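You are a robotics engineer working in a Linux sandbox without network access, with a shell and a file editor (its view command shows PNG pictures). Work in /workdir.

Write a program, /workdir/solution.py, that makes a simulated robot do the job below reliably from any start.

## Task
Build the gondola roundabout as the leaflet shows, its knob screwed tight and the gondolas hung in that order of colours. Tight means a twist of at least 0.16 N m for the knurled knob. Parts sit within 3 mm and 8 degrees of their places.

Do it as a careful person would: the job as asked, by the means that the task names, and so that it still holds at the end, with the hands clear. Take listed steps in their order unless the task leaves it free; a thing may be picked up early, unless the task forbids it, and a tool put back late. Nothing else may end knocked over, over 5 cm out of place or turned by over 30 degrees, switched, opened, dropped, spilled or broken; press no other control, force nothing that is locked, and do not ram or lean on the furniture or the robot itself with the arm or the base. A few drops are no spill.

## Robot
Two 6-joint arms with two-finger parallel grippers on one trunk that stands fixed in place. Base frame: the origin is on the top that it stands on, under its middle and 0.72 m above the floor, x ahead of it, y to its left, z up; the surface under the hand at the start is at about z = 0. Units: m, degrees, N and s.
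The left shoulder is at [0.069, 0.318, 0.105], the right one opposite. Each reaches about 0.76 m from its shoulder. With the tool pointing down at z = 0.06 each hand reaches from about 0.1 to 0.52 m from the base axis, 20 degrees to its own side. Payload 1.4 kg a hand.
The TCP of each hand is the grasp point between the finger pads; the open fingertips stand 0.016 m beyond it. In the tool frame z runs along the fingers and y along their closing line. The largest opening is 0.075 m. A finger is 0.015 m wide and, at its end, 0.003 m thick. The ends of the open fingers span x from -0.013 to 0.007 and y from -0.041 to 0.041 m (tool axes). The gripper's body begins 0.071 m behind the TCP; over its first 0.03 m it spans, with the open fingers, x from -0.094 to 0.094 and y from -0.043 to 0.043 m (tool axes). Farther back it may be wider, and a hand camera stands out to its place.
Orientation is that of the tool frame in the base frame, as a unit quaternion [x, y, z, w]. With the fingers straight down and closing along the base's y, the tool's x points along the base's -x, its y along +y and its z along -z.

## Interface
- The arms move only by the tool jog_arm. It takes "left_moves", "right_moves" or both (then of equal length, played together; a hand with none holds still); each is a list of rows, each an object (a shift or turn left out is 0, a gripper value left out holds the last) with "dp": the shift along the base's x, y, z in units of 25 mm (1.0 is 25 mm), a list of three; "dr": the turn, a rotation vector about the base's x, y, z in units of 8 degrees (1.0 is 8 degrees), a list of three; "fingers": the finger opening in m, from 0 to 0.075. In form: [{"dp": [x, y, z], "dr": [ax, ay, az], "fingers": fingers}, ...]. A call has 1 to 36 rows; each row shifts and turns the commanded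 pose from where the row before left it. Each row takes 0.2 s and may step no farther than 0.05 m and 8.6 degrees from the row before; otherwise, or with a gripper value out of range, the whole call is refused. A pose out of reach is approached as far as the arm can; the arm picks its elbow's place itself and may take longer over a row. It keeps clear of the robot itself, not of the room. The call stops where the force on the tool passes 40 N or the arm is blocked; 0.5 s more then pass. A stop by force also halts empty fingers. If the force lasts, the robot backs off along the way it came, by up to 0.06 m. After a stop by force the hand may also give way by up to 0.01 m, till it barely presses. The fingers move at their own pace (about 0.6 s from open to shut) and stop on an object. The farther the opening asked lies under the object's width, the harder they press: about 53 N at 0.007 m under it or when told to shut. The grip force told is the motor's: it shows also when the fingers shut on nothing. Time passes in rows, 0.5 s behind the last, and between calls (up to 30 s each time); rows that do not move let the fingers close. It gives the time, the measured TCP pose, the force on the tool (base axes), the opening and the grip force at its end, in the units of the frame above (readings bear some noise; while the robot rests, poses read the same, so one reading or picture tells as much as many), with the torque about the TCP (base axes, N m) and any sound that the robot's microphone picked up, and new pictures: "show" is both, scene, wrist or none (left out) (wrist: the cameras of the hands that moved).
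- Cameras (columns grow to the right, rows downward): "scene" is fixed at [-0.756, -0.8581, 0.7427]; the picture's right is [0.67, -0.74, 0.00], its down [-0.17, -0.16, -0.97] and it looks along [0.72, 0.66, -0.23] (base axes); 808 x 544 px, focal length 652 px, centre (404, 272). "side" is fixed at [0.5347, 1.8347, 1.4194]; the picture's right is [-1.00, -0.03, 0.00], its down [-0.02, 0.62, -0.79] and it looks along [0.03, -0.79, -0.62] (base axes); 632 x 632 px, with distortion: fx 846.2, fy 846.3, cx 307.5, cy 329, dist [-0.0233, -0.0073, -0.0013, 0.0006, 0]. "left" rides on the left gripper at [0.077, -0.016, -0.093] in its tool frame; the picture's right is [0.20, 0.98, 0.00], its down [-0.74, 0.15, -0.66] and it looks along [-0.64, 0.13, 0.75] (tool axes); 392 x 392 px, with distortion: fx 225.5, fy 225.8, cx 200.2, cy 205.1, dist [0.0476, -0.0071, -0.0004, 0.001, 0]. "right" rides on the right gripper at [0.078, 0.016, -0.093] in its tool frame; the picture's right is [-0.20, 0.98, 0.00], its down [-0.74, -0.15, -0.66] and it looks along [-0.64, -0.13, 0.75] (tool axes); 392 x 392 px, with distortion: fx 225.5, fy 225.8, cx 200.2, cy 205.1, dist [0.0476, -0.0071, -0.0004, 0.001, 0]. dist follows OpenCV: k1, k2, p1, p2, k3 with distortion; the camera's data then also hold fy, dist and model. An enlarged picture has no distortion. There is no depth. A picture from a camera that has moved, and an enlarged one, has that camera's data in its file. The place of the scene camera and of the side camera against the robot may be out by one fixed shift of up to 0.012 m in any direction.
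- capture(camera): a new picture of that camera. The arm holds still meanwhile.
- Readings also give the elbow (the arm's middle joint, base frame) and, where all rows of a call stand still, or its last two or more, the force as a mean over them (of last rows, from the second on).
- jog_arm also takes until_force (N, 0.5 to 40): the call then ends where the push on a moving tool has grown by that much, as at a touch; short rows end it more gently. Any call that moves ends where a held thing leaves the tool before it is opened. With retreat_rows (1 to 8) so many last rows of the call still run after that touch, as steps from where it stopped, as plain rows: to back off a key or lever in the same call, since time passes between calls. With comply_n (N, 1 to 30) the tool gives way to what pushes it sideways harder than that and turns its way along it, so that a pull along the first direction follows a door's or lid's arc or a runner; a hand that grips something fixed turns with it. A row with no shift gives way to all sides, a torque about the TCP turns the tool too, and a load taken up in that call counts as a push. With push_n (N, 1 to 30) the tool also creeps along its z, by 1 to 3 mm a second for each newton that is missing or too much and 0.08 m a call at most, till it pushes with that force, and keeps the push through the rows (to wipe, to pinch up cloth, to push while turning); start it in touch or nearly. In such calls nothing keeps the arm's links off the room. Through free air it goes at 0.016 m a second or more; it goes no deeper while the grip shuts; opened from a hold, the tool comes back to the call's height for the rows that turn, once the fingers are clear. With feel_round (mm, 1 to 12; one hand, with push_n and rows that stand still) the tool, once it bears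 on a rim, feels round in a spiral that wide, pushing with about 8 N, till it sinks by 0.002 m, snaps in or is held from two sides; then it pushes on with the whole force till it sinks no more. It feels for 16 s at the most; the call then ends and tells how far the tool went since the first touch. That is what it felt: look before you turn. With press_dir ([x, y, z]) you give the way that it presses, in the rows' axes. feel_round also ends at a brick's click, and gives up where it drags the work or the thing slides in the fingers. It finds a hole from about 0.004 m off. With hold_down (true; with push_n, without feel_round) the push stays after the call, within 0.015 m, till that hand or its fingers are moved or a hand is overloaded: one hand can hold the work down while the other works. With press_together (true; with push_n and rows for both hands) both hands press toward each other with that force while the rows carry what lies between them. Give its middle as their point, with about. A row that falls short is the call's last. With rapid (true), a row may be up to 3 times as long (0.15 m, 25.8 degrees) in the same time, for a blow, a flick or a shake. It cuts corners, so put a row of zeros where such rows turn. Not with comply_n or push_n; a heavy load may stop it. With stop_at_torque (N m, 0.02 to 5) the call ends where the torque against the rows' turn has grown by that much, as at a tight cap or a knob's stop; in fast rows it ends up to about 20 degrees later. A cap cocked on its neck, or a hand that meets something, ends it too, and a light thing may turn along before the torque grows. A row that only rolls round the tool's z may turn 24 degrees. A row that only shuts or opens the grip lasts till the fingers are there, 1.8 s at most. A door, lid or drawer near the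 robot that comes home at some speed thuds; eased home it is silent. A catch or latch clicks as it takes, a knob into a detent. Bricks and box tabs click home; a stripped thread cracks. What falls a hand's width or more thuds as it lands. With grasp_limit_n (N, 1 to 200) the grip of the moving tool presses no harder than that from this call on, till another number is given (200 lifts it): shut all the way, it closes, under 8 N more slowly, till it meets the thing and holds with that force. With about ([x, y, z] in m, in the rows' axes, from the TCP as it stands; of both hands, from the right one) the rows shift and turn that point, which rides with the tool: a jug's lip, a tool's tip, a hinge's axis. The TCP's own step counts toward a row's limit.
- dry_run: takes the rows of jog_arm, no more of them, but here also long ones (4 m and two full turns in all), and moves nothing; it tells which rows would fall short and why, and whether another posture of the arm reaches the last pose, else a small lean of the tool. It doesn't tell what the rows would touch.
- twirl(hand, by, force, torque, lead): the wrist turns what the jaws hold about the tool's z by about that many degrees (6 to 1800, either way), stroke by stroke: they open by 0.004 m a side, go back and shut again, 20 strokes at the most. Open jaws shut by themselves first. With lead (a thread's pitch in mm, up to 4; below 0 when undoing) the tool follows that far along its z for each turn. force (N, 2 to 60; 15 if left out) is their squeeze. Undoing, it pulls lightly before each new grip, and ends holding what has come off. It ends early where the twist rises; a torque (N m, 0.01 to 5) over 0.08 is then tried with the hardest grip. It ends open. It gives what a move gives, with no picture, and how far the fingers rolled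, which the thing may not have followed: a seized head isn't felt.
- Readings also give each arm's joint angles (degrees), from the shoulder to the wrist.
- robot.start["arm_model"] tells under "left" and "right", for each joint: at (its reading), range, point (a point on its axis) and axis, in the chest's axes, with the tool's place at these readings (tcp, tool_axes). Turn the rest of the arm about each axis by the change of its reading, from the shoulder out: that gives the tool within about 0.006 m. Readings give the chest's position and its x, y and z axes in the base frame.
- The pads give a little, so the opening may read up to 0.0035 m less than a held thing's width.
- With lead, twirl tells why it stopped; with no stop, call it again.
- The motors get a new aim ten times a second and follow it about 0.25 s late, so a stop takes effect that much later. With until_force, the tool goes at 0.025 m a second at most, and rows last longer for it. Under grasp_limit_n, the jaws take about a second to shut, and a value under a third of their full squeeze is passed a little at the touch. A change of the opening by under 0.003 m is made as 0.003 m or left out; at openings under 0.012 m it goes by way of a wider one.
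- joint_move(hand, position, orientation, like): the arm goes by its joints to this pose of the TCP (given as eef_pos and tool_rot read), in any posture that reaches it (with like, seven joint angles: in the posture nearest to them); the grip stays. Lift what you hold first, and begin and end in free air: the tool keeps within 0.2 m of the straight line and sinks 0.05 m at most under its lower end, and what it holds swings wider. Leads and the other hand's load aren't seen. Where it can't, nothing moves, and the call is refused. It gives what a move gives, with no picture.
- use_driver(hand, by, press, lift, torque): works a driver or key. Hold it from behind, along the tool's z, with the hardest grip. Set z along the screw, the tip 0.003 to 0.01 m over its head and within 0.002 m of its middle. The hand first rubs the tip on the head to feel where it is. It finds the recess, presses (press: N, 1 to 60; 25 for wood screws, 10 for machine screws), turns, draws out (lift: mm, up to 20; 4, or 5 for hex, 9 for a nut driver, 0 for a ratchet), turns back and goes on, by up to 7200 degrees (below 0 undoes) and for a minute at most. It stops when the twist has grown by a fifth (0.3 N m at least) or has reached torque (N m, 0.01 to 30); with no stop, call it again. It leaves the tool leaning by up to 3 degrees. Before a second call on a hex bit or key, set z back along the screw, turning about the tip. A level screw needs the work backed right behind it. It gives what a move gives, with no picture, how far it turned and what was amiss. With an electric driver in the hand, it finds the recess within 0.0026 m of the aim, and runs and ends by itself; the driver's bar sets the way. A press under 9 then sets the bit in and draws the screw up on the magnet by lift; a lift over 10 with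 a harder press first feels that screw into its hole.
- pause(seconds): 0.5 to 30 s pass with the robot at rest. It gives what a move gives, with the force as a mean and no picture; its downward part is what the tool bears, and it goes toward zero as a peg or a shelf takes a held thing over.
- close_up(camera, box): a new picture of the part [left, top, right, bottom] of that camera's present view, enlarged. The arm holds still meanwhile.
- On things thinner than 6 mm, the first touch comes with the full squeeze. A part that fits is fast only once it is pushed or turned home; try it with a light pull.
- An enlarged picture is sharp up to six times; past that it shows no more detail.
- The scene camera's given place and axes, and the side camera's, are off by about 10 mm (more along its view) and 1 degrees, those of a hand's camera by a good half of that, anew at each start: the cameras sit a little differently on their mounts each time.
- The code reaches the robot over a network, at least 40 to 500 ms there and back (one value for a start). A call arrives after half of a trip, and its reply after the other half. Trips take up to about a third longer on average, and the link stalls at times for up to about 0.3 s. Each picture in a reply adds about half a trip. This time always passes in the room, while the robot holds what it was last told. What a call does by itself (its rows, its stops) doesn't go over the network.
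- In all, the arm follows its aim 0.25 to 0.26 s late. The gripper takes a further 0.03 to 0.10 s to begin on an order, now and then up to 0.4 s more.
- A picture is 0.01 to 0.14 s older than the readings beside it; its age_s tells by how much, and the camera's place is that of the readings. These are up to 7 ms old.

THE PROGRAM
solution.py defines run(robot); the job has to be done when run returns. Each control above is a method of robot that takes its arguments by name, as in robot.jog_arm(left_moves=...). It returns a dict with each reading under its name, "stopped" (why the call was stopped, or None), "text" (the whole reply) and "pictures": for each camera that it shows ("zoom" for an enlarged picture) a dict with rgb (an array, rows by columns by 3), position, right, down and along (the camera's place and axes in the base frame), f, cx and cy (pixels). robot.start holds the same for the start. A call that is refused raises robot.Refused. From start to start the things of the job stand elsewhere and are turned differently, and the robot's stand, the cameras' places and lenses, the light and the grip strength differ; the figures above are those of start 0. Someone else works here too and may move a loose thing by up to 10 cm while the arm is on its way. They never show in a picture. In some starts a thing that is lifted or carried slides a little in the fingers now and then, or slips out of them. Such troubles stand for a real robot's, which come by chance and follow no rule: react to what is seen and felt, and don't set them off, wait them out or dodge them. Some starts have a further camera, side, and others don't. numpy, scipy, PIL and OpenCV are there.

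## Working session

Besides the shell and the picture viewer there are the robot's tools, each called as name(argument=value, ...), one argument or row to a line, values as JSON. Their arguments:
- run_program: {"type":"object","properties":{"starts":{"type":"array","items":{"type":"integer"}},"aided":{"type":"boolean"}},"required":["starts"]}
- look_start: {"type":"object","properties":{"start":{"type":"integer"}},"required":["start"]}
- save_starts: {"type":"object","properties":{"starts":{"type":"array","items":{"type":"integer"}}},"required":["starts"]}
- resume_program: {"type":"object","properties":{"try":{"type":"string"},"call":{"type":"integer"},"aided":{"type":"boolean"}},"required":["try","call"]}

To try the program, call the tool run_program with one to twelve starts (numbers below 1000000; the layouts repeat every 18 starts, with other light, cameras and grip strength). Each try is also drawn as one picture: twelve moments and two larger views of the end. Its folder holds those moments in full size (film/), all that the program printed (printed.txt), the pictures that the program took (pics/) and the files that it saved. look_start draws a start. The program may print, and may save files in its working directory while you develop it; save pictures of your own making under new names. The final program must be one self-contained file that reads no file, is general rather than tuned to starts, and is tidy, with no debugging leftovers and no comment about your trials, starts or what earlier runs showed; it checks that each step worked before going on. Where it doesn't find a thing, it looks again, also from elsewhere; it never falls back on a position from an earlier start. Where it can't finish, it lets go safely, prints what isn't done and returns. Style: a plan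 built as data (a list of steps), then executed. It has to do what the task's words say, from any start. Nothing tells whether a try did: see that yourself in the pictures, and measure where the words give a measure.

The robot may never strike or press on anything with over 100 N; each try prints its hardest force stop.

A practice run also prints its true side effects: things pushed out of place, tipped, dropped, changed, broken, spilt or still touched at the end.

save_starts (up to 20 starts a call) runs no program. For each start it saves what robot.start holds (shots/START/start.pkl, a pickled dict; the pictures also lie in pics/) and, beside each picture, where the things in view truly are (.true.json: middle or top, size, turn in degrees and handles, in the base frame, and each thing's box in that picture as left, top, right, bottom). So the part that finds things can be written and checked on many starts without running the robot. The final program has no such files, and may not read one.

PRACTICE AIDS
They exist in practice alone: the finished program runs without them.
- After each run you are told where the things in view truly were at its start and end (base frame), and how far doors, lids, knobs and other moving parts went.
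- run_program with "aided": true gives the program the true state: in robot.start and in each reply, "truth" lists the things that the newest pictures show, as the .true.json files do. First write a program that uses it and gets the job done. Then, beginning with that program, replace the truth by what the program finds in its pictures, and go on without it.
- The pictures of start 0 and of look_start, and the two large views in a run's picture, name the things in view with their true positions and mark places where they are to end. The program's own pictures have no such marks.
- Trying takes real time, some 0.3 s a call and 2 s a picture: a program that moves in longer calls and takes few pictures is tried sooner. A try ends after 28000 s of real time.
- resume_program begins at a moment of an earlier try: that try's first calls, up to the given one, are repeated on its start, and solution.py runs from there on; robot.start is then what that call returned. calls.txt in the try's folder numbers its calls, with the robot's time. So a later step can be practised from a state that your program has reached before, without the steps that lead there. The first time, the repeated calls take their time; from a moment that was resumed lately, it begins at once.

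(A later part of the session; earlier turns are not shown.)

```bash
cd /workdir; cat src/k_handling.py
```

```text
# ---------------------------------------------------------------- taking, carrying and leaving a part

FULL_GRIP, LIGHT_GRIP = 200, 8


def variants(shape, pose, spins, tip):
    """The pose spun about its middle by each of these angles, both upright and tipped to all sides."""
    tips = [pose_of((0, 0, 0), rotvec) for rotvec in [(0, 0, 0), *(tip * heading(np.arange(0, 360, 60)))]]
    turns = (tips @ turn(2, np.array(spins)[:, None])).reshape(-1, 4, 4)
    return upright(apply(pose, shape.middle), bearing(pose[:3, 0])) @ turns @ shift(-shape.middle)


def wobbled(shape, pose):
    return variants(shape, pose, np.arange(-18, 19, 3), 3)


def sight(arm, thing):
    """Makes sure that a thing is about where it should be. Returns its pose as this arm sees it."""
    shape, others, pose = thing.kind.shape, arm.room.shapes([thing]), thing.pose
    view = arm.look(thing.middle, shape.reach + 0.015)
    off, ray = slide_across(view, shape, [pose], 12 * MM, others)[1][0], unit(thing.middle - view.pose[:3, 3])
    off -= ray * np.dot(off * ray, (1, 1, 5)) / np.dot(ray * ray, (1, 1, 5))    # rather aside than higher or lower
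    spread = (MM, MM, 0.4 * MM) + ((2, 2, 4) if thing.on else (0.5, 0.5, 4))
    found = fit([view], shape, shift(off) @ pose, spread, others, tolerance=1.5 * MM, count=400)
    debug("sight", thing.name, found.score, found.edges, found.colour, found.shown, dmm(pose, found.pose))  # dev
    keep("sight " + thing.name, (view, pose, found.pose))  # dev
    if found.score < LIKELY:
        raise Trouble(f"the {thing.name} is not where it should be")
    return found.pose


def take(carry):
    part, arm, station = carry.part, carry.arm, carry.start
    opening = opening_for(arm, part.pose @ carry.tool_in_part, carry.width, [part])
    arm.set_fingers(opening)
    arm.go(arm.kin.joints(shift(station.empty) @ part.pose @ carry.tool_in_part))
    part.pose, arm.way_in = sight(arm, part), [arm.tool]
    tool = part.pose @ carry.tool_in_part
    if opening < carry.width + 2 * GAPES[0]:
        arm.line(shift(0.6 * station.empty) @ tool, 0.04)
        arm.settle(shift(0.6 * station.empty) @ tool, gauge=np.diag([1, 1, 0.3]) / (1.5 * MM))
    arm.line(tool, 0.04)
    debug("down", dmm(tool, arm.tool), opening)  # dev
    arm.settle(tool)
    arm.set_fingers(0.0, grasp_limit_n=FULL_GRIP)
    debug("gripped", arm.opening, carry.width, arm.reply[arm.side + "_gripper_force"], dmm(tool, arm.tool))  # dev
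    if not 0.75 * carry.width - 2.5 * MM < arm.opening < carry.width + 4 * MM:
        arm.set_fingers(opening)
        raise Trouble(f"the fingers did not close on the {part.name}")
    in_tool = inverse(arm.tool) @ part.pose
    in_tool[1, 3] -= apply(in_tool @ carry.tool_in_part, PINCH)[1]    # the fingers centre it
    arm.load, arm.load_in_tool, arm.way_in = part, in_tool, station.way_in(arm.tool)
    part.pose = part.on = None
    arm.back_out()


def deliver(arm, station):
    """Brings the held part to the start of its way into a station. Returns the station, turned as suits the arm."""
    spins = turn(2, np.arange(0, 360, arm.load.kind.shape.period or 5))
    tools = station.pose @ spins @ inverse(arm.load_in_tool)
    costs = strain(arm, tools, station, arm.opening, [], least_gap=0.5 * MM)
    if np.isinf(costs.min()):
        raise Trouble(f"the {arm.load.name} cannot be brought there as it is held")
    arm.go(arm.kin.joints(shift(station.laden) @ tools[costs.argmin()]))
    return replace(station, pose=station.pose @ spins[costs.argmin()])


def let_go(arm, pose, refuge, on=None):
    """Leaves the held part, which comes to rest in this pose, and withdraws the tool to refuge."""
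    arm.relax()
    arm.set_fingers(opening_for(arm, arm.tool, arm.opening + MM, []), grasp_limit_n=FULL_GRIP)
    arm.load.pose, arm.load.on = pose, on
    arm.load, arm.way_in = None, [refuge]
    arm.back_out()


def set_down(arm, station):
    tool, arm.way_in = station.pose @ inverse(arm.load_in_tool), [arm.tool]
    arm.line(raised(tool, -2 * MM), 0.03, partly=True)
    debug("set down", dmm(tool, arm.tool), arm.reply[arm.side + "_contact_force"])  # dev
    let_go(arm, moved(station.pose, difference(tool, arm.tool)[0] * LEVEL), shift(station.empty) @ arm.tool)


def put_away(arm):
    """Sets down whatever the arm holds on any free spot: so that it rests well, or else just as it is held."""
    chooser, kind, held = Chooser(arm.room, [arm], arm.load), arm.load.kind, arm.tool @ arm.load_in_tool
    spots, skin = list(chooser.free_spots(10)), apply(held, kind.balls[:, :3])
    bottom = np.r_[skin.mean(0)[:2], skin[:, 2].min()]
    for station in ([relay for spot in spots for relay in chooser.relays(spot)]
                    + [table_station(kind, shift(spot - bottom) @ held) for spot in spots]):
        with suppress(Trouble):
            if arm.load:
                set_down(arm, deliver(arm, station))
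    if arm.load:
        raise Trouble(f"the {arm.load.name} could not be set down")


def fetch(arms, part, goal):
    """Brings a part to the start of its way into the goal. Returns the arm that holds it, and the goal as turned."""
    for _ in range(7):
        carry = next_carry(arms[0].room, arms, part, goal)
        take(carry)
        station = deliver(carry.arm, carry.end)
        if carry.end is goal:
            return carry.arm, station
        set_down(carry.arm, station)
    raise Trouble(f"the {part.name} could not be brought to its place")


@dataclass
class Landmark:
    """What a part is measured against."""
    shape: Shape
    pose: np.ndarray
    owner: Thing
    focus: tuple = (0, 0, 0.012)    # the middle and the radius of what the cameras are to show
    radius: float = 0.045

    def align(self, views, others):
        """Shifts the cameras of these pictures till they show it in its place. Returns its pose, which may have wobbled."""
        poses = wobbled(self.shape, self.pose) if self.owner.kind.wobbles else [self.pose]
        scores, shifts = zip(*(slide_across(view, self.shape, poses, 9 * MM, others) for view in views))
        best = np.sum(scores, 0).argmax()
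        for view, off in zip(views, shifts):
            view.pose = moved(view.pose, -off[best])
        return poses[best]

    def fit_with(self, views, own_pose, shape, pose, others):
        """The fits of a shape that is about at this pose, and of the landmark. The cameras are shifted to suit them."""
        loose = self.owner.kind.wobbles
        spreads = [[4 * MM] * 3 + [6, 6, 6 if shape.period else 1e-3], [1e-6] * 3 + [2 if loose else 1e-3] * 3]
        return fit_together(views, (shape, self.shape), (pose, own_pose), spreads, others, (1 + loose) * MM)

    def note(self, room, pose):
        room.move(self.owner, pose @ inverse(self.pose) @ self.owner.pose)
        self.pose = pose


class Watch:
    """Both hands' cameras on a landmark, beside which one hand holds a part."""

    def __init__(self, arm, station, landmark):
        self.arm, self.part, self.mark = arm, arm.load, landmark
        self.attitude, self.last_merit = turn(2, bearing((inverse(landmark.pose) @ station.pose)[:3, 0])), np.inf
        focus = apply(landmark.pose, landmark.focus)
        own, outward = unit((focus - arm.kin.camera(arm.q)[:3, 3]) * LEVEL), (focus - arm.room.base.pose[:3, 3]) * LEVEL
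        steepest = 7.5 / self.part.kind.radius    # the slope from which the part hides what is under it

        def dislike(rays):
            slope, way = -unit(rays)[:, 2], unit(rays * LEVEL)
            behind_mast = (way @ outward > 0.01) & (norm(np.cross(way, outward)) < 0.035)
            return (4 * np.abs(norm(rays) - 0.2) + 2 * (way @ own + 0.25) ** 2 + 3 * (slope - 0.2) ** 2
                    + np.clip(6 * (slope - steepest), 0, 0.6) + behind_mast)

        postures = arm.kin.joints(shift(station.way) @ station.pose @ inverse(arm.load_in_tool))
        if not arm.other.face([focus], landmark.radius, dislike, ignore=[landmark.owner], avoid=postures):
            raise Trouble(f"the {arm.other.side} hand cannot see the place")

    def fit(self, views, afresh):
        """The fits of the part and of the landmark, and the pictures with their cameras shifted to suit them."""
        arm, mark, shape = self.arm, self.mark, self.part.kind.shape
        views, others = [copy.copy(view) for view in views], arm.room.shapes([mark.owner])
        pose, mark_pose = arm.tool @ arm.load_in_tool, mark.pose
        if afresh:
            mark_pose = mark.align(views, [(shape, pose), *others])
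            tool = views[-1].pose @ inverse(arm.kin.camera_in_tool)
            swings = tool @ shift(PINCH) @ turn(1, np.arange(-20, 21, 4)) @ shift(-PINCH) @ arm.load_in_tool
            slips = level_shifts(10 * MM, 0.6 * MM) @ tool[:3, [0, 2, 1]].T
            pose = best_slide(views, shape, swings, slips, [(mark.shape, mark_pose), *others], blur=3)[1]
        return *mark.fit_with(views, mark_pose, shape, pose, others), views

    @staticmethod
    def merit(fits):
        found, beside, _ = fits
        return found.score * found.weakest * beside.score

    def measure(self, point=(0, 0, 0)):
        """Where a point of the held part is in the landmark's frame. Each arm's model is shifted to agree."""
        arm, mark = self.arm, self.mark
        views = [looker.look(apply(mark.pose, mark.focus), mark.radius) for looker in (arm.other, arm)]
        _views = views  # dev
        fits = [self.fit(views, afresh=False)]
        if self.merit(fits[0]) < 0.75 * self.last_merit:
            fits.append(self.fit(views, afresh=True))
        found, beside, views = best = max(fits, key=self.merit)
        keep("measure " + self.part.name, (_views, arm.tool, arm.load_in_tool, mark, best))  # dev
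        debug("measure", [(round(float(a.score), 2), round(float(a.weakest), 2), round(float(b.score), 2)) for a, b, _ in fits], dmm(arm.tool @ arm.load_in_tool, found.pose), [((v.pose - v.kin.camera(v.q))[:3, 3] / MM).round(1).tolist() for v in views], difference(mark.pose, beside.pose)[1].round(1))  # dev
        if min(found.score, found.weakest, beside.score) < 0.75 * LIKELY:
            raise Trouble(f"the {self.part.name} and its place are not both to be seen")
        self.last_merit = self.merit(best)
        for view in views:
            view.kin.stand = moved(view.kin.stand, (view.pose - view.kin.camera(view.q))[:3, 3])
        mark.note(arm.room, beside.pose)
        arm.load_in_tool = inverse(arm.tool) @ found.pose
        return apply(inverse(mark.pose) @ found.pose, point)

    def tool_for(self, foot):
        """The tool's pose when the part stands straight with its foot here in the landmark's frame."""
        return self.mark.pose @ shift(foot) @ self.attitude @ inverse(self.arm.load_in_tool)

    def line_up(self, foot, allowed, point=np.zeros(3), guided=False):
        """Brings the part's foot there, till a point of it is off by less than allowed along the landmark's axes.

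        A guided part runs in a slot, so it is neither turned nor moved along the landmark's y.
        """
        arm = self.arm
        for leeway in np.linspace(0.8, 1.7, 10).clip(1):
            miss = (self.measure(point) - foot - point) * (1, not guided, 1)
            goal = moved(arm.tool, -self.mark.pose[:3, :3] @ miss) if guided else self.tool_for(foot)
            skew = norm(difference(arm.tool, goal)[1])
            debug("  miss", miss / MM, skew)  # dev
            if norm(miss / allowed) < leeway and skew < (3 if self.part.kind.steady else 2) * leeway:
                return
            if norm(miss) > 3 * MM or skew > 2:
                arm.line(goal, 0.025)
            arm.settle(goal, apply(arm.load_in_tool, point), 1.6 * (self.mark.pose[:3, :3] / allowed).T)
        raise Trouble(f"the {self.part.name} could not be lined up")


def views_round(arms, part, mark):
    """Pictures of a fitted part from two sides."""
    views, focus = [], apply(mark.pose, mark.focus)

    def dislike(rays):
        return (4 * np.abs(norm(rays) - 0.12 - 1.3 * mark.radius) + 2 * (unit(rays)[:, 2] + 0.3) ** 2
                + 2 * sum((unit(rays) @ unit(focus - view.pose[:3, 3])) ** 4 for view in views))

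    for arm in arms * 2:
        if len(views) < 2 and arm.face([part.middle, focus], 0.6 * mark.radius, dislike, ignore=[part, arm.room.base]):
            views.append(arm.look(focus, mark.radius))
    if len(views) < 2:
        raise Trouble(f"the {part.name} cannot be looked at")
    return views


def measure_fitted(views, room, part, mark):
    """The fits of a part that should be at its pose, and of what carries it."""
    kind, others = part.kind, room.shapes([part, part.on])
    mark_pose = mark.align(views, [(kind.shape, part.pose), *others])
    poses = wobbled(kind.shape, part.pose) if kind.wobbles else variants(kind.shape, part.pose, [0], kind.play)
    shifts = np.concatenate([level_shifts(7 * MM, MM) + UP * up for up in np.arange(-4, 7) * MM])
    pose = best_slide(views, kind.shape, poses, shifts, [(mark.shape, mark_pose), *others], blur=2)[1]
    return mark.fit_with(views, mark_pose, kind.shape, pose, others)


def inspect(arms, part):
    """Measures where a part is on what carries it. Tells whether it is seen there at all."""
    room, carrier = arms[0].room, part.on
    middle = apply(inverse(carrier.pose), part.middle)
    rise = middle[2] - carrier.kind.height * MM
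    mark = Landmark(carrier.kind.shape, carrier.pose, carrier, middle - UP * rise / 2, abs(rise) / 2 + min(part.kind.shape.reach, 0.04) + 0.035)
    views = views_round(arms, part, mark)
    keep("inspect " + part.name, (views, mark, part.pose))  # dev
    found, beside = measure_fitted(views, room, part, mark)
    debug("inspect", part.name, found.score, beside.edges, beside.shown, difference(mark.pose, beside.pose)[1].round(1))  # dev
    seen = found.score > LIKELY and beside.edges > LIKELY
    if seen:
        mark.note(room, beside.pose)
        part.pose = found.pose
    return seen
```

```bash
cd /workdir; cat src/e_fitting.py; cat dev/t48.py dev/t49.py
```

```text
# ---------------------------------------------------------------- finding shapes in pictures

NEUTRAL = 0.25
LINEAR_LIGHT = np.linspace(0, 1, 256, dtype=np.float32) ** 2.2
OPPONENTS = np.array([(16, 34, 6), (40, -60, 20), (20, 40, -60)], np.float32)


@lru_cache(8)
def gradients(view):
    """The gradients of lightness and tint along x and y, in units of the picture's grain."""
    light = cv2.GaussianBlur(cv2.LUT(view.rgb, LINEAR_LIGHT), (0, 0), 0.9)
    gain = (cv2.dilate(light, np.ones((7, 7))) + 0.01) ** -0.55
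    dx, dy = (cv2.transform(cv2.Scharr(light, -1, *order, scale=1 / 32) * gain, OPPONENTS) for order in ((1, 0), (0, 1)))
    grain = 0.35 + 2 * float(np.percentile(norm(dx[::3, ::3]), 35))
    return dx / grain, dy / grain


def edge_strength(across, along):
    """0 to 1, from the gradient's size across an expected edge and along it."""
    excess = np.maximum(across - 1.5 * along, 0)
    return excess ** 2 / (excess ** 2 + 1.0)


def as_evidence(view, likeness):
    """A map from 0 to 1 as hundredths over NEUTRAL; hidden pixels tell nothing."""
    return ((likeness - NEUTRAL) * 100 * view.clear).astype(np.int8)


@lru_cache(24)
def edge_maps(view, blur):
    """For eight directions, the evidence of an edge of that direction at or near each pixel."""
    dx, dy = gradients(view)
    xx, xy, yy = (np.einsum("ijk,ijk->ij", a, b) for a, b in ((dx, dx), (dx, dy), (dy, dy)))
    sizes = [np.sqrt(np.abs(xx * c * c + 2 * xy * c * s + yy * s * s)) for c, s, _ in heading(np.arange(8) * 22.5).tolist()]
    maps = []
    for k, across in enumerate(sizes):
        crest = across >= 1.05 * cv2.GaussianBlur(across, (0, 0), 1.5)
        strength = edge_strength(across, sizes[k - 4]) * crest
        strength = cv2.dilate(strength, cv2.getStructuringElement(cv2.MORPH_ELLIPSE, (2 * blur + 1,) * 2))
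        maps.append(as_evidence(view, cv2.GaussianBlur(strength, (0, 0), 0.5 + 0.6 * blur)))
    return maps


@lru_cache(100)
def colour_map(view, colour):
    """The evidence that each pixel has a colour of COLOURS."""
    hsv = cv2.cvtColor(cv2.GaussianBlur(view.rgb, (0, 0), 0.7), cv2.COLOR_RGB2HSV_FULL)
    low, high = np.transpose(COLOURS[colour])
    away = np.arange(256)[:, None] * (360 / 256, 1 / 255, 1 / 255) - (low + high) / 2
    off = np.maximum(np.abs(wrap(away)) - (high - low) / 2, 0) / (4.0, 0.07, 0.08)
    hue, saturation, value = cv2.split(cv2.LUT(hsv, np.exp(-off[None] ** 2 / 2).astype(np.float32)))
    glare = 0.7 * (view.rgb[..., 1] > 240) * (colour in ("wood", "brass", "cream"))
    return as_evidence(view, np.maximum(hue * saturation * value, glare))


def eye_in(pose, view):
    return apply(inverse(pose), view.pose[:3, 3])


def hidden(view, points, others):
    """Which points lie behind the camera or behind one of the other (shape, pose) pairs."""
    eye = view.pose[:3, 3]
    behind = view.depth(points) < 0.02
    for shape, pose in others:
        near = ~behind & (norm(np.cross(unit(points - eye), apply(pose, shape.middle) - eye)) < shape.reach)
        if near.any():
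            behind[near] = shape.hides(apply(inverse(pose), points[near]), eye_in(pose, view))
    return behind


def unhidden(view, points, others):
    seen = view.shows(view.project(points), 3)
    seen[seen] = ~hidden(view, points[seen], others)
    return seen


def edge_marks(view, shape, pose, count):
    """Outline points of a shape with their pixels, the normals there, weights and play."""
    points, runs, weights, play = shape.outline(eye_in(pose, view), count)
    pixels = view.project(apply(pose, points))
    along = unit(view.project(apply(pose, points + runs * MM)) - pixels)
    return points, pixels, np.c_[-along[:, 1], along[:, 0]], weights, play


def direction_bins(normals):
    return np.round(np.arctan2(normals[:, 1], normals[:, 0]) / (math.pi / 8)).astype(int) % 8


def slide(view, shape, pose, shifts, others=(), blur=0):
    """How well the shape matches the picture when it is moved by each of these shifts."""
    middle = apply(pose, shape.middle)
    offsets = view.project(middle + shifts) - view.project(middle)
    span = int(min(np.abs(offsets).max() + 2, 160))
    points, pixels, normals, weights, _ = edge_marks(view, shape, pose, 110 + 200 * (shape.reach * view.scale(middle) > 220))
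    skin, colours = shape.skin(eye_in(pose, view), 30)
    edges = edge_maps(view, blur)
    groups = ((points, pixels, [edges[k] for k in direction_bins(normals)], weights),
              (skin, view.project(apply(pose, skin)), [colour_map(view, c) for c in colours], np.ones(len(skin))))
    scores = []
    for points, pixels, images, weights in groups:
        total = np.zeros((2 * span + 1,) * 2, np.float32)
        for k in np.flatnonzero(~hidden(view, apply(pose, points), others)):
            low = pixels[k].round().astype(int) - span
            (u0, v0), (u1, v1) = np.maximum(low, 0), np.minimum(low + len(total), view.size)
            if u0 < u1 and v0 < v1:
                total[v0 - low[1]:v1 - low[1], u0 - low[0]:u1 - low[0]] += (
                    np.float32(weights[k]) * images[k][v0:v1, u0:u1])
        scores.append(NEUTRAL + total / (100 * max(weights.sum(), 1e-6)))
    return sample(scores[0] * (0.25 + 0.75 * scores[1]), offsets + span)


@dataclass
class Edges:
    """Edges found in one picture: for outline points, a pixel and the normal of the edge there."""
    view: View
    points: np.ndarray
    pixels: np.ndarray
    normals: np.ndarray
    strength: np.ndarray
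    weights: np.ndarray
    noise: np.ndarray
    trust: np.ndarray = None

    def misses(self, pose):
        """In units of the expected noise."""
        return ((self.view.project(apply(pose, self.points)) - self.pixels) * self.normals).sum(1) / self.noise

    def weigh(self, pose):
        """Trusts each edge by how well it agrees with this pose."""
        self.trust = 0.5 * np.sqrt(self.weights * self.strength) / (1 + (self.misses(pose) / 1.5) ** 2)
        return self

    def equations(self, pose, centre):
        """Weighted misses, and their slopes with a shift of the shape and a turn about centre."""
        misses = self.misses(pose)
        slopes = np.transpose([self.misses(shift(step) @ pose) - misses for step in np.eye(3) * 1e-5]) / 1e-5
        levers = apply(pose, self.points) - centre
        return np.c_[slopes, np.radians(np.cross(levers, slopes))] * self.trust[:, None], misses * self.trust


def find_edges(view, shape, pose, tolerance, others=(), count=300):
    """Takes for each outline point the likeliest edge across it, within about tolerance (m)."""
    marks = edge_marks(view, shape, pose, count)
    seen = unhidden(view, apply(pose, marks[0]), others)
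    points, pixels, normals, weights, play = (values[seen] for values in marks)
    if not len(points):
        return Edges(view, points, pixels, normals, weights, weights, play)
    noise = np.clip(np.hypot(tolerance, play) * view.focal[0] / view.depth(apply(pose, points)), 0.6, 16)
    steps = np.arange(-int(2.5 * noise.max()) - 2, int(2.5 * noise.max()) + 3)
    lines = pixels[:, None] + steps[:, None] * normals[:, None]
    dx, dy = (sample(g, lines) for g in gradients(view))
    nx, ny = normals[:, 0, None, None], normals[:, 1, None, None]
    across = norm(dx * nx + dy * ny)
    strength = edge_strength(across, norm(dy * nx - dx * ny)) * view.shows(lines)
    before, here, after = across[:, :-2], across[:, 1:-1], across[:, 2:]
    strength = strength[:, 1:-1] * (here > before) * (here >= after)
    best = (strength * here ** 0.3 * np.exp(-0.5 * (steps[1:-1] / (1.5 * noise[:, None])) ** 2)).argmax(1)
    pick = np.arange(len(best)), best
    curve = np.minimum(before[pick] - 2 * here[pick] + after[pick], -1e-6)
    offset = steps[1:-1][best] + np.clip(0.5 * (before[pick] - after[pick]) / curve, -0.5, 0.5)
    return Edges(view, points, pixels + offset[:, None] * normals, normals, strength[pick], weights, noise)


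@dataclass
class Fit:
    pose: np.ndarray
    edges: float       # share of the visible outline that was found
    weakest: float     # the same in the picture that agrees least
    colour: float      # share of the visible surface that has its colour
    shown: float       # how many whole outlines the pictures show between them
    found: list

    @property
    def score(self):
        return self.edges * (0.25 + 0.75 * self.colour) * min(1.0, self.shown / 0.3)


def spin_lock(shape, pose):
    """A stiffness that keeps a round shape from spinning about its own axis while it is fitted."""
    axis = np.r_[0, 0, 0, pose[:3, 2]]
    return np.outer(axis, axis) * (0.0 if shape.period else 1e4)


def fit(views, shape, pose, spread, others=(), prior=None, tolerance=1.2 * MM, count=300, rounds=5):
    """Refines a pose on the edges in these pictures.

    spread tells how far it may be from the prior: along x, y, z (m) and about them (degrees).
    """
    prior = pose if prior is None else prior
    stiffness, middle = 1 / np.array(spread, float) ** 2, shift(shape.middle)
    for width in np.geomspace(tolerance, 0.15 * MM, rounds):
        found = [find_edges(view, shape, pose, width, others, count) for view in views]
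        for _ in range(2):
            matrix = np.diag(stiffness) + spin_lock(shape, pose)
            pull = stiffness * np.concatenate(difference(prior @ middle, pose @ middle))
            for edges in found:
                slopes, misses = edges.weigh(pose).equations(pose, apply(pose, shape.middle))
                matrix, pull = matrix + slopes.T @ slopes, pull + slopes.T @ misses
            step = -np.linalg.solve(matrix, pull)
            pose = moved(pose @ middle, step[:3], step[3:]) @ inverse(middle)
    return rate(shape, pose, found, others, count)


def rate(shape, pose, found, others, count):
    hits = np.array([(e.weights * e.strength * (np.abs(e.misses(pose)) < 2)).sum() for e in found])
    marks = np.array([e.weights.sum() for e in found])
    likeness = []
    for view in (edges.view for edges in found):
        skin, colours = shape.skin(eye_in(pose, view), 40)
        seen = unhidden(view, apply(pose, skin), others)
        pixels = view.project(apply(pose, skin[seen])).round().astype(int)
        likeness += [NEUTRAL + colour_map(view, c)[v, u] / 100 for c, (u, v) in zip(colours[seen], pixels)]
    return Fit(pose, hits.sum() / max(marks.sum(), 1.0), np.min((hits + 5) / (marks + 10), initial=1.0),
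               float(np.mean(likeness)) if likeness else 0.0, sum(len(e.points) for e in found) / count, found)


def fit_together(views, shapes, poses, spreads, others, tolerance):
    """Fits several shapes at once, while each camera may shift across its view. Returns a Fit for each."""
    poses, counts = list(poses), [260 if shape.reach < 0.06 else 800 for shape in shapes]
    stiffness = 1 / np.r_[np.ravel(spreads), [MM] * 2 * len(views)] ** 2
    change, first = np.zeros(len(stiffness)), 6 * len(shapes)

    def rest(number):
        return [pair for k, pair in enumerate(zip(shapes, poses)) if k != number] + others

    for width in np.geomspace(tolerance, 0.15 * MM, 6):
        found = [[find_edges(view, shape, poses[k], width, rest(k), counts[k]) for view in views]
                 for k, shape in enumerate(shapes)]
        for _ in range(2):
            matrix, pull = np.diag(stiffness), stiffness * change
            for (k, shape), (v, view) in itertools.product(enumerate(shapes), enumerate(views)):
                own, misses = found[k][v].weigh(poses[k]).equations(poses[k], apply(poses[k], shape.middle))
                slopes = np.c_[own, -own[:, :3] @ view.pose[:3, :2]]
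                used = np.r_[6 * k + np.arange(6), first + 2 * v + np.arange(2)]
                matrix[np.ix_(used, used)] += slopes.T @ slopes
                pull[used] += slopes.T @ misses
            step = -np.linalg.solve(matrix, pull)
            change += step
            poses = [moved(pose @ shift(shape.middle), *own) @ shift(-shape.middle)
                     for shape, pose, own in zip(shapes, poses, step[:first].reshape(-1, 2, 3))]
            for view, across in zip(views, step[first:].reshape(-1, 2)):
                view.pose = moved(view.pose, view.pose[:3, :2] @ across)
    return [rate(shape, poses[k], found[k], rest(k), counts[k]) for k, shape in enumerate(shapes)]


import re,glob,sys,numpy as np,collections
R=collections.defaultdict(list)
for pre in sys.argv[1:]:
  for p in sorted(glob.glob(f'/workdir/runs/{pre}*/log.txt')):
    L=open(p,errors='ignore').read().split('\n')
    for a,b in zip(L,L[1:]):
        if ' inspect ' in a and ' off ' in b:
            name=re.search(r'inspect ([a-z ]+)',a).group(1).split()[-1];v=[float(x) for x in re.findall(r'-?\d+\.\d*',b.split('off')[1])]
            R[name].append((v,p.split('/')[-2][-2:]+':'+a.split()[0][1:]))
for k,r in R.items():
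    v=np.array([x[0] for x in r]);m=np.c_[np.hypot(v[:,0],v[:,1]),v[:,2],np.hypot(v[:,3],v[:,4]),abs(v[:,5])]
    print(k,len(v),*['%s %s'%(n,np.percentile(m[:,i],[0,10,50,90,100]).round(1).tolist()) for i,n in enumerate(('xy','z','lean','spin'))])
    print('    ',*['%s %s'%(x[1],mm[:3].round(1).tolist()) for x,mm in zip(r,m) if np.hypot(mm[0],mm[1])>2.4 or mm[2]>(2.2 if k in('flag','fir') else 5)])
# t49.py run:call ... draw inspect pickles
from lib import *
def case(p):
    views,mark,pose=load(p);n=int(p.split('/')[-1][1:5]);folder=os.path.dirname(p);name=p.split('/')[-1][:-4].split('_',2)[2].replace('_',' ')
    k=[f for f in sorted(glob.glob(folder+'/k*_step.pkl')) if int(f.split('/')[-1][1:5])<n][-1];room=load(k).room
    part=room.things[name];carrier=room.things[mark.owner.name];room.move(carrier,mark.owner.pose);mark.owner=carrier;part.pose=pose;part.on=carrier
    return views,room,part,mark
if __name__=='__main__':
  ims=[]
  for a in sys.argv[1:]:
    s,n=a.split(':');p=glob.glob(f'/workdir/runs/0[34]*_start{s}/k{int(n):04d}_inspect*')[-1];views,room,part,mark=case(p);P=[v.pose for v in views]
    f,b=measure_fitted(views,room,part,mark);rays=[unit(part.middle-v.pose[:3,3]) for v in views]
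    print(a,'cos %.2f'%(rays[0]@rays[1]),[((v.pose-q)[:3,3]/MM).round(1) for v,q in zip(views,P)],'part %.2f %.2f'%(f.score,f.weakest),[len(e.points) for e in f.found],'mark %.2f %.2f'%(b.edges,b.weakest),[len(e.points) for e in b.found],dmm(b.pose@inverse(mark.pose)@part.pose,f.pose))
    for v in views: ims.append(draw(v,[(part.kind.shape,f.pose),(mark.shape,b.pose)],1,1500))
  S=int(os.environ.get('S',330));ims=[cv2.resize(i,(S,S),interpolation=cv2.INTER_AREA) for i in ims];W=int(os.environ.get('W',4))
  while len(ims)%W and len(ims)>W: ims.append(ims[0]*0)
  cv2.imwrite('m.png',np.vstack([np.hstack(ims[i:i+W]) for i in range(0,len(ims),W)])[...,::-1])
```

```bash
cd /workdir/dev; python t48.py 038 039; cat ../src/d_parts.py
```

```text
flag 96 xy [0.1, 0.3, 0.8, 2.7, 7.2] z [-3.8, -0.6, 0.3, 0.6, 2.0] lean [0.0, 0.1, 0.4, 5.4, 7.4] spin [0.0, 0.1, 0.9, 2.8, 3.7]
     39:222 [2.7, -2.1, 0.1] 39:937 [2.7, -0.8, 1.9] 39:943 [1.8, -2.1, 0.3] 39:1264 [1.8, 2.0, 1.7] 41:215 [1.2, -1.7, 6.1] 41:222 [2.2, 0.3, 6.7] 41:1036 [1.9, -2.2, 1.0] 41:1042 [2.1, -1.9, 1.1] 41:1486 [0.8, -3.8, 0.9] 41:1492 [2.8, 0.7, 1.0] 43:1489 [2.3, 0.5, 4.7] 43:1497 [2.7, -0.4, 6.7] 43:1505 [3.0, 0.3, 7.0] 43:1583 [3.1, 0.3, 7.2] 43:1589 [2.7, 0.3, 6.6] 53:184 [2.2, 0.5, 3.9] 53:220 [3.2, 0.4, 7.0] 53:226 [2.9, 0.4, 7.4] 53:1040 [5.8, -0.1, 7.1] 53:1046 [7.2, -0.2, 6.7] 53:1082 [2.5, 0.2, 0.9] 53:1433 [2.9, 0.3, 0.4] 53:1441 [3.2, 1.3, 0.3]
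fir 81 xy [0.2, 0.3, 0.7, 1.5, 7.1] z [-0.9, -0.2, 0.3, 0.7, 1.1] lean [0.0, 0.2, 0.5, 1.7, 3.8] spin [0.0, 0.6, 2.1, 4.6, 7.4]
     29:1102 [7.1, -0.5, 0.3] 39:1281 [2.4, 0.6, 0.1] 45:308 [0.8, 0.2, 2.3] 50:336 [2.8, -0.9, 3.8] 53:1495 [2.6, 0.3, 1.5]
house 13 xy [0.3, 0.4, 0.6, 0.9, 1.0] z [-0.3, -0.3, -0.2, -0.0, 0.1] lean [0.0, 0.2, 0.4, 0.8, 0.8] spin [0.1, 0.3, 1.1, 2.6, 4.6]
    
roof 13 xy [0.3, 0.3, 0.6, 0.9, 1.0] z [-0.7, -0.5, -0.2, 0.2, 0.4] lean [0.1, 0.1, 0.3, 0.4, 0.5] spin [0.2, 0.2, 0.5, 1.1, 2.7]
    
sleeve 26 xy [0.0, 0.4, 0.7, 1.6, 2.2] z [-1.2, -0.4, -0.1, 0.3, 0.5] lean [0.0, 0.1, 0.3, 0.9, 1.2] spin [0.2, 0.3, 1.3, 3.5, 4.8]
     39:572 [2.2, -1.2, 1.2]
ring 13 xy [0.3, 0.3, 0.9, 1.4, 1.6] z [-0.6, -0.6, -0.2, 0.5, 0.7] lean [0.3, 0.4, 0.7, 1.2, 1.5] spin [0.1, 0.3, 0.6, 2.7, 3.2]
    
wheel 14 xy [0.1, 0.5, 1.0, 1.8, 3.3] z [-1.8, -1.0, -0.6, 0.2, 0.5] lean [0.1, 0.1, 0.2, 0.4, 0.4] spin [0.0, 0.0, 0.3, 1.0, 1.3]
     50:616 [3.3, -1.8, 0.2]
knob 29 xy [0.1, 0.2, 0.9, 2.3, 3.3] z [-2.1, -1.8, -0.5, 0.6, 0.9] lean [0.6, 1.4, 2.7, 3.9, 5.2] spin [0.3, 0.3, 1.6, 4.2, 5.0]
     39:929 [0.1, -0.8, 5.2] 36:892 [2.3, -2.1, 2.9] 36:898 [2.0, -2.1, 1.4] 44:864 [3.3, -1.8, 1.4]
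gondola 176 xy [0.2, 0.5, 1.4, 3.4, 18.0] z [-1.6, -0.9, -0.6, -0.1, 1.3] lean [0.0, 0.2, 0.6, 1.3, 3.1] spin [0.0, 0.2, 1.1, 4.0, 10.3]
     22:1264 [2.5, -0.8, 1.0] 22:1369 [5.0, 0.1, 0.4] 22:1419 [3.5, -0.2, 0.4] 22:1474 [3.2, -0.6, 1.1] 22:1480 [2.4, -0.5, 0.6] 22:1492 [3.3, -0.1, 0.3] 29:1265 [2.8, -0.5, 0.2] 29:1272 [3.1, 0.1, 1.1] 29:1460 [2.4, -0.6, 2.4] 39:1156 [2.4, -0.5, 0.7] 39:1252 [5.0, -1.3, 2.4] 39:1258 [2.7, -0.0, 0.5] 36:1114 [3.8, -0.1, 0.4] 36:1176 [2.4, -0.5, 0.5] 36:1247 [3.4, -0.2, 0.4] 36:1254 [2.8, -0.7, 0.7] 36:1436 [2.9, -0.3, 0.9] 36:1449 [14.2, -1.6, 3.1] 36:1508 [2.7, -1.3, 1.8] 38:1158 [5.7, -0.4, 2.6] 41:1320 [7.3, -1.3, 0.7] 41:1327 [5.6, -1.0, 0.9] 41:1602 [2.4, -0.9, 1.9] 41:1615 [3.4, -0.6, 1.6] 42:1438 [4.1, -0.4, 0.8] 43:1139 [8.6, -1.2, 0.6] 43:1146 [2.3, -0.8, 0.3] 44:1118 [2.9, -1.3, 1.0] 45:1183 [3.1, -0.5, 1.9] 45:1190 [3.1, -0.4, 0.6] 45:1514 [2.5, -0.1, 0.5] 45:1521 [2.7, -0.6, 0.9] 50:1261 [2.8, 0.1, 1.5] 50:1269 [5.0, -1.6, 0.9] 50:1283 [5.8, 0.7, 1.2] 53:1185 [2.9, -0.5, 0.4] 53:1379 [3.4, -0.2, 0.2] 53:1515 [7.7, 0.0, 1.0] 53:1521 [18.0, 1.3, 2.3] 53:1578 [2.6, -0.0, 0.4] 53:1584 [3.7, 0.1, 1.3] 53:1590 [7.4, 1.3, 1.6]
# ---------------------------------------------------------------- the parts (lengths in mm)

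COLOURS = {  # hue, saturation, value
    "red": ((-10, 10), (0.55, 1), (0.22, 1)),
    "orange": ((15, 27), (0.77, 1), (0.35, 1)),
    "yellow": ((36, 52), (0.7, 1), (0.32, 1)),
    "green": ((72, 135), (0.35, 0.75), (0.12, 0.8)),
    "blue": ((212, 238), (0.42, 0.85), (0.16, 0.8)),
    "purple": ((275, 315), (0.36, 0.75), (0.16, 0.8)),
    "brown": ((14, 23), (0.42, 0.75), (0.18, 0.56)),
    "wood": ((27, 36), (0.38, 0.68), (0.3, 1)),
    "brass": ((33, 48), (0.68, 1), (0.28, 1)),
    "cream": ((26, 46), (0.18, 0.37), (0.35, 1)),
    "white": ((0, 360), (0, 0.2), (0.6, 1)),
    "grey": ((-10, 60), (0.04, 0.25), (0.12, 0.58)),
    "dark": ((0, 360), (0, 1), (0, 0.3)),
    "felt": ((0, 360), (0, 0.25), (0.2, 0.55)),
    "steel": ((0, 360), (0, 0.65), (0, 1)),
    "any": ((0, 360), (0, 1), (0, 1)),
}


@dataclass
class Solid:
    """A cylinder or a box that has to be kept clear of."""
    pose: np.ndarray
    half: np.ndarray
    round: bool

    def at(self, pose):
        return Solid(pose @ self.pose, self.half, self.round)

    @property
    def corners(self):
        return apply(self.pose, np.array(list(itertools.product((-1, 1), repeat=3))) * self.half)

    def distances(self, points):
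        local = np.abs((points - self.pose[:3, 3]) @ self.pose[:3, :3])
        if self.round:
            local[:, 0], local[:, 1] = np.hypot(local[:, 0], local[:, 1]), -1.0
        over = local - self.half
        return norm(np.maximum(over, 0)) + np.minimum(over.max(1), 0)


def drum(radius, bottom, top, centre=(0, 0)):
    return Solid(shift(np.array([*centre, (bottom + top) / 2]) * MM),
                 np.array([radius, radius, (top - bottom) / 2]) * MM, True)


def box(xs, ys, zs, yaw=0.0):
    ends = np.array([xs, ys, zs]) * MM
    return Solid(turn(2, yaw) @ shift(ends.mean(1)), np.ptp(ends, axis=1) / 2, False)


@dataclass(eq=False)
class Kind:
    """A kind of thing. Its frame stands in the middle of its foot, z up."""
    shape: Shape
    colour: str
    solids: list
    radius: float
    height: float
    lying: tuple = None     # when it lies: the angle of its axis, the height of its foot's middle
    grips: tuple = ()       # the heights at which the pads may hold it, and its widths there
    sure: float = 0.42      # a fit with this score leaves no doubt
    reversible: bool = False
    steady: bool = True     # it may be stood on the table
    wobbles: bool = False   # fitted, it may still tip and spin
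    play: float = 0         # badly fitted, it may lean by this much

    @cached_property
    def spot(self):
        """The middle of what has its colour."""
        own = self.shape.colours == self.colour
        return np.average(self.shape.centres[own], 0, self.shape.areas[own]) * UP

    @cached_property
    def balls(self):
        """Small balls spread evenly over its surface."""
        points = np.r_[self.shape.edges[:, 0], self.shape.edges.mean(1)]
        chosen = points[:1]
        while len(chosen) < 60:
            chosen = np.r_[chosen, [points[cdist(points, chosen).min(1).argmax()]]]
        return np.c_[chosen, np.zeros(len(chosen))]


PLATE_TOP, MAST_TOP, SOCKET_DEPTH, SOCKET_OFFSET = 21, 178, 12, 78
SOCKETS = {"near right": (-1, -1, "blue"), "near left": (-1, 1, "red"),
           "far right": (1, -1, "green"), "far left": (1, 1, "green")}
PLATE = box((-100, 100), (-100, 100), (0, PLATE_TOP))
GRAZE = 8 * MM    # how much nearer than the rest of the arm the fingertips and the load may come to what parts rest on


def base_kind():
    top = PLATE_TOP + 0.2
    faces = block((-100, 100), (-100, 100), (2.8, PLATE_TOP), "white")
    faces += lathe([(4, PLATE_TOP), (4, MAST_TOP - 1), (3, MAST_TOP), (0, MAST_TOP)], "steel", sides=16)
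    for x, y, colour in SOCKETS.values():
        faces += lathe([(12.95, top), (5.3, top)], colour, (x * SOCKET_OFFSET, y * SOCKET_OFFSET), sides=20)
    return Kind(Shape(faces, 360), "white", [PLATE.at(shift(-GRAZE * UP)), drum(4, 0, MAST_TOP)], 100, PLATE_TOP)


TRAY_X, TRAY_Y, TRAY_TOP = (-129, 147), (-591, 390), 9
HOLDERS, HOLDER_HEIGHT = [(105, 151.4 + 68 * k) for k in range(4)], 10


def tray_kind():
    """The tray with its peg holders. Its frame lies on the felt, where the base is set out."""
    (x0, x1), (y0, y1), rim = TRAY_X, TRAY_Y, 5
    felt = np.array([(x0 + rim, y0 + rim, 0), (x1 - rim, y0 + rim, 0), (x1 - rim, y1 - rim, 0), (x0 + rim, y1 - rim, 0)])
    faces = [Face(felt * MM, "felt")]
    for centre in HOLDERS:
        faces += lathe([(12, 0), (12, HOLDER_HEIGHT), (5.7, HOLDER_HEIGHT)], "wood", centre, sides=20)
    solids = [drum(12, 0, HOLDER_HEIGHT, centre) for centre in HOLDERS]
    return Kind(Shape(faces, 360), "felt", solids, 0, 0)


def leaflet_kind():
    """The leaflet leans back from the front edge of its foot."""
    sheet, leaning = ((0, 3), (-210, 210), (3, 300)), turn(1, 30.5)
    faces = [Face(apply(leaning, face.corners), face.colour) for face in block(*sheet, "white")]
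    return Kind(Shape(faces, 360), "white", [box(*sheet).at(leaning), box((0, 150), sheet[1], (0, 4))], 210, 260)


FORK = [((57.5, 66), (-10, 10), (0, 11))] + [(xs, ys, (0, top)) for xs, top in (((66, 86.5), 8), ((86.5, 91), 10.7))
                                             for ys in ((4, 10), (-10, -4))]


def wheel_sector(yaw):
    """The faces of one fork with its spoke and its sixth of the rim."""
    rim = lathe([(49.6, 0), (57, 0), (57, 7.5), (49.6, 7.5), (49.6, 0)], "dark", sides=36)
    return ([face for face in rim if abs(wrap(bearing(face.corners.mean(0)) - yaw)) < 30]
            + [face for ends in FORK + [((14, 49.6), (-4.8, 4.8), (0, 7.3))] for face in block(*ends, "grey", yaw)])


def wheel_kind():
    faces, solids = tube(15, 24, "grey"), [drum(15, 0, 24), drum(57, 0, 7.5)]
    for yaw in range(0, 360, 60):
        faces += wheel_sector(yaw)
        solids += [box(*ends, yaw) for ends in FORK]
    return Kind(Shape(faces, 60), "grey", solids, 91, 24, grips=((19, 30),), sure=0.3, wobbles=True)


def tube_kind(radius, height, colour, grip):
    return Kind(Shape(tube(radius, height, colour)), colour, [drum(radius, 0, height)], radius, height,
                lying=(90, radius), grips=((grip, 2 * radius),), sure=0.6 if radius > 20 else 0.47, reversible=True)


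def roof_kind():
    profile = [(4.7, 0), (29, 0), (29, 3), (12, 12), (12, 21.2), (11.2, 22), (5.5, 22), (4.7, 21.2, "any"), (4.7, 0)]
    return Kind(Shape(lathe(profile, "brown")), "brown", [drum(29, 0, 6), drum(22, 0, 10), drum(12, 0, 22)],
                29, 22, grips=((20.5, 24),))


def knob_kind():
    profile = [(0, 0, "any"), (4, 0, "red"), (14.8, 0), (14.8, 12), (13.8, 12.3), (11.8, 18), (0, 18.5)]
    return Kind(Shape(lathe(profile, "red", play=0.25)), "red", [drum(15, 0, 18)], 15, 18,
                lying=(90, 14.5), grips=((11, 29.5),))


FLAG_THICKNESS = 9


def flag_kind(colour):
    faces = lathe([(0, 0), (3.2, 0), (4, 0.8), (4, 63.3), (3.3, 64), (0, 64)], "wood", sides=16)
    faces += block((-4.4, 4.4), (-12.9, 12.9), (42, 61.6), colour)
    return Kind(Shape(faces, 180), colour, [drum(4, 0, 64), box((-4.5, 4.5), (-13, 13), (42, 62))], 13, 64,
                lying=(90, 4.3), grips=((54, 26), (20, 8)), steady=False, play=10)


def fir_kind():
    profile = [(0, 0), (3.2, 0), (4, 0.8), (4, 22, "green"), (11.5, 22), (11.5, 27.5), (15, 29.3), (10, 40),
               (12.5, 41.4), (7.2, 52.8), (8.9, 53.5), (3, 69), (0, 69)]
    return Kind(Shape(lathe(profile, "wood", play=0.2, sides=20)), "green",
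                [drum(4, 0, 22), drum(15, 22, 32), drum(12.5, 32, 53), drum(9, 53, 69)], 15, 69,
                lying=(102, 21), grips=((31, 30), (43.5, 25), (11, 8)), steady=False, play=10)


def gondola_kind(colour):
    body = [(0, 0), (13, 0), (16.8, 4.7), (17.5, 16, "dark"), (17.5, 26, colour), (16.5, 30), (14.3, 34), (0, 39)]
    head = [(0, 60), (7, 60), (7.8, 60.8), (7.8, 73.2), (7, 74), (0, 74)]
    faces = (lathe(body, colour, play=1.2, sides=20) + lathe([(2.5, 38), (2.5, 60)], "steel", sides=12)
             + lathe(head, colour, sides=20))
    return Kind(Shape(faces), colour, [drum(17.5, 0, 38), drum(2.4, 38, 60), drum(7.8, 60, 74)], 17, 74,
                lying=(90, 17), grips=((71.5, 15.6), (20, 36), (66, 15.6)), play=6)


KINDS = {  # the most telling ones first
    "tray": tray_kind(),
    "leaflet": leaflet_kind(),
    "base": base_kind(),
    **{f"{colour} gondola": gondola_kind(colour)
       for colour in ("blue", "yellow", "red", "purple", "orange", "green")},
    "wheel": wheel_kind(),
    "fir": fir_kind(),
    "knob": knob_kind(),
    "short sleeve": tube_kind(10, 24, "red", 17),
    **{f"{colour} flag": flag_kind(colour) for colour in ("blue", "red")},
    "roof": roof_kind(),
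    "house": tube_kind(26, 30, "cream", 22),
    "long sleeve": tube_kind(12, 36, "wood", 28),
    "ring": tube_kind(13, 9, "brass", 10),
}


@dataclass(eq=False)
class Thing:
    name: str
    kind: Kind
    pose: np.ndarray = None   # None while it is in a hand or has not been found
    on: "Thing" = None        # what carries it, once it is fitted

    @property
    def middle(self):
        return apply(self.pose, self.kind.shape.middle)

    @property
    def solids(self):
        return [solid.at(self.pose) for solid in self.kind.solids]
```

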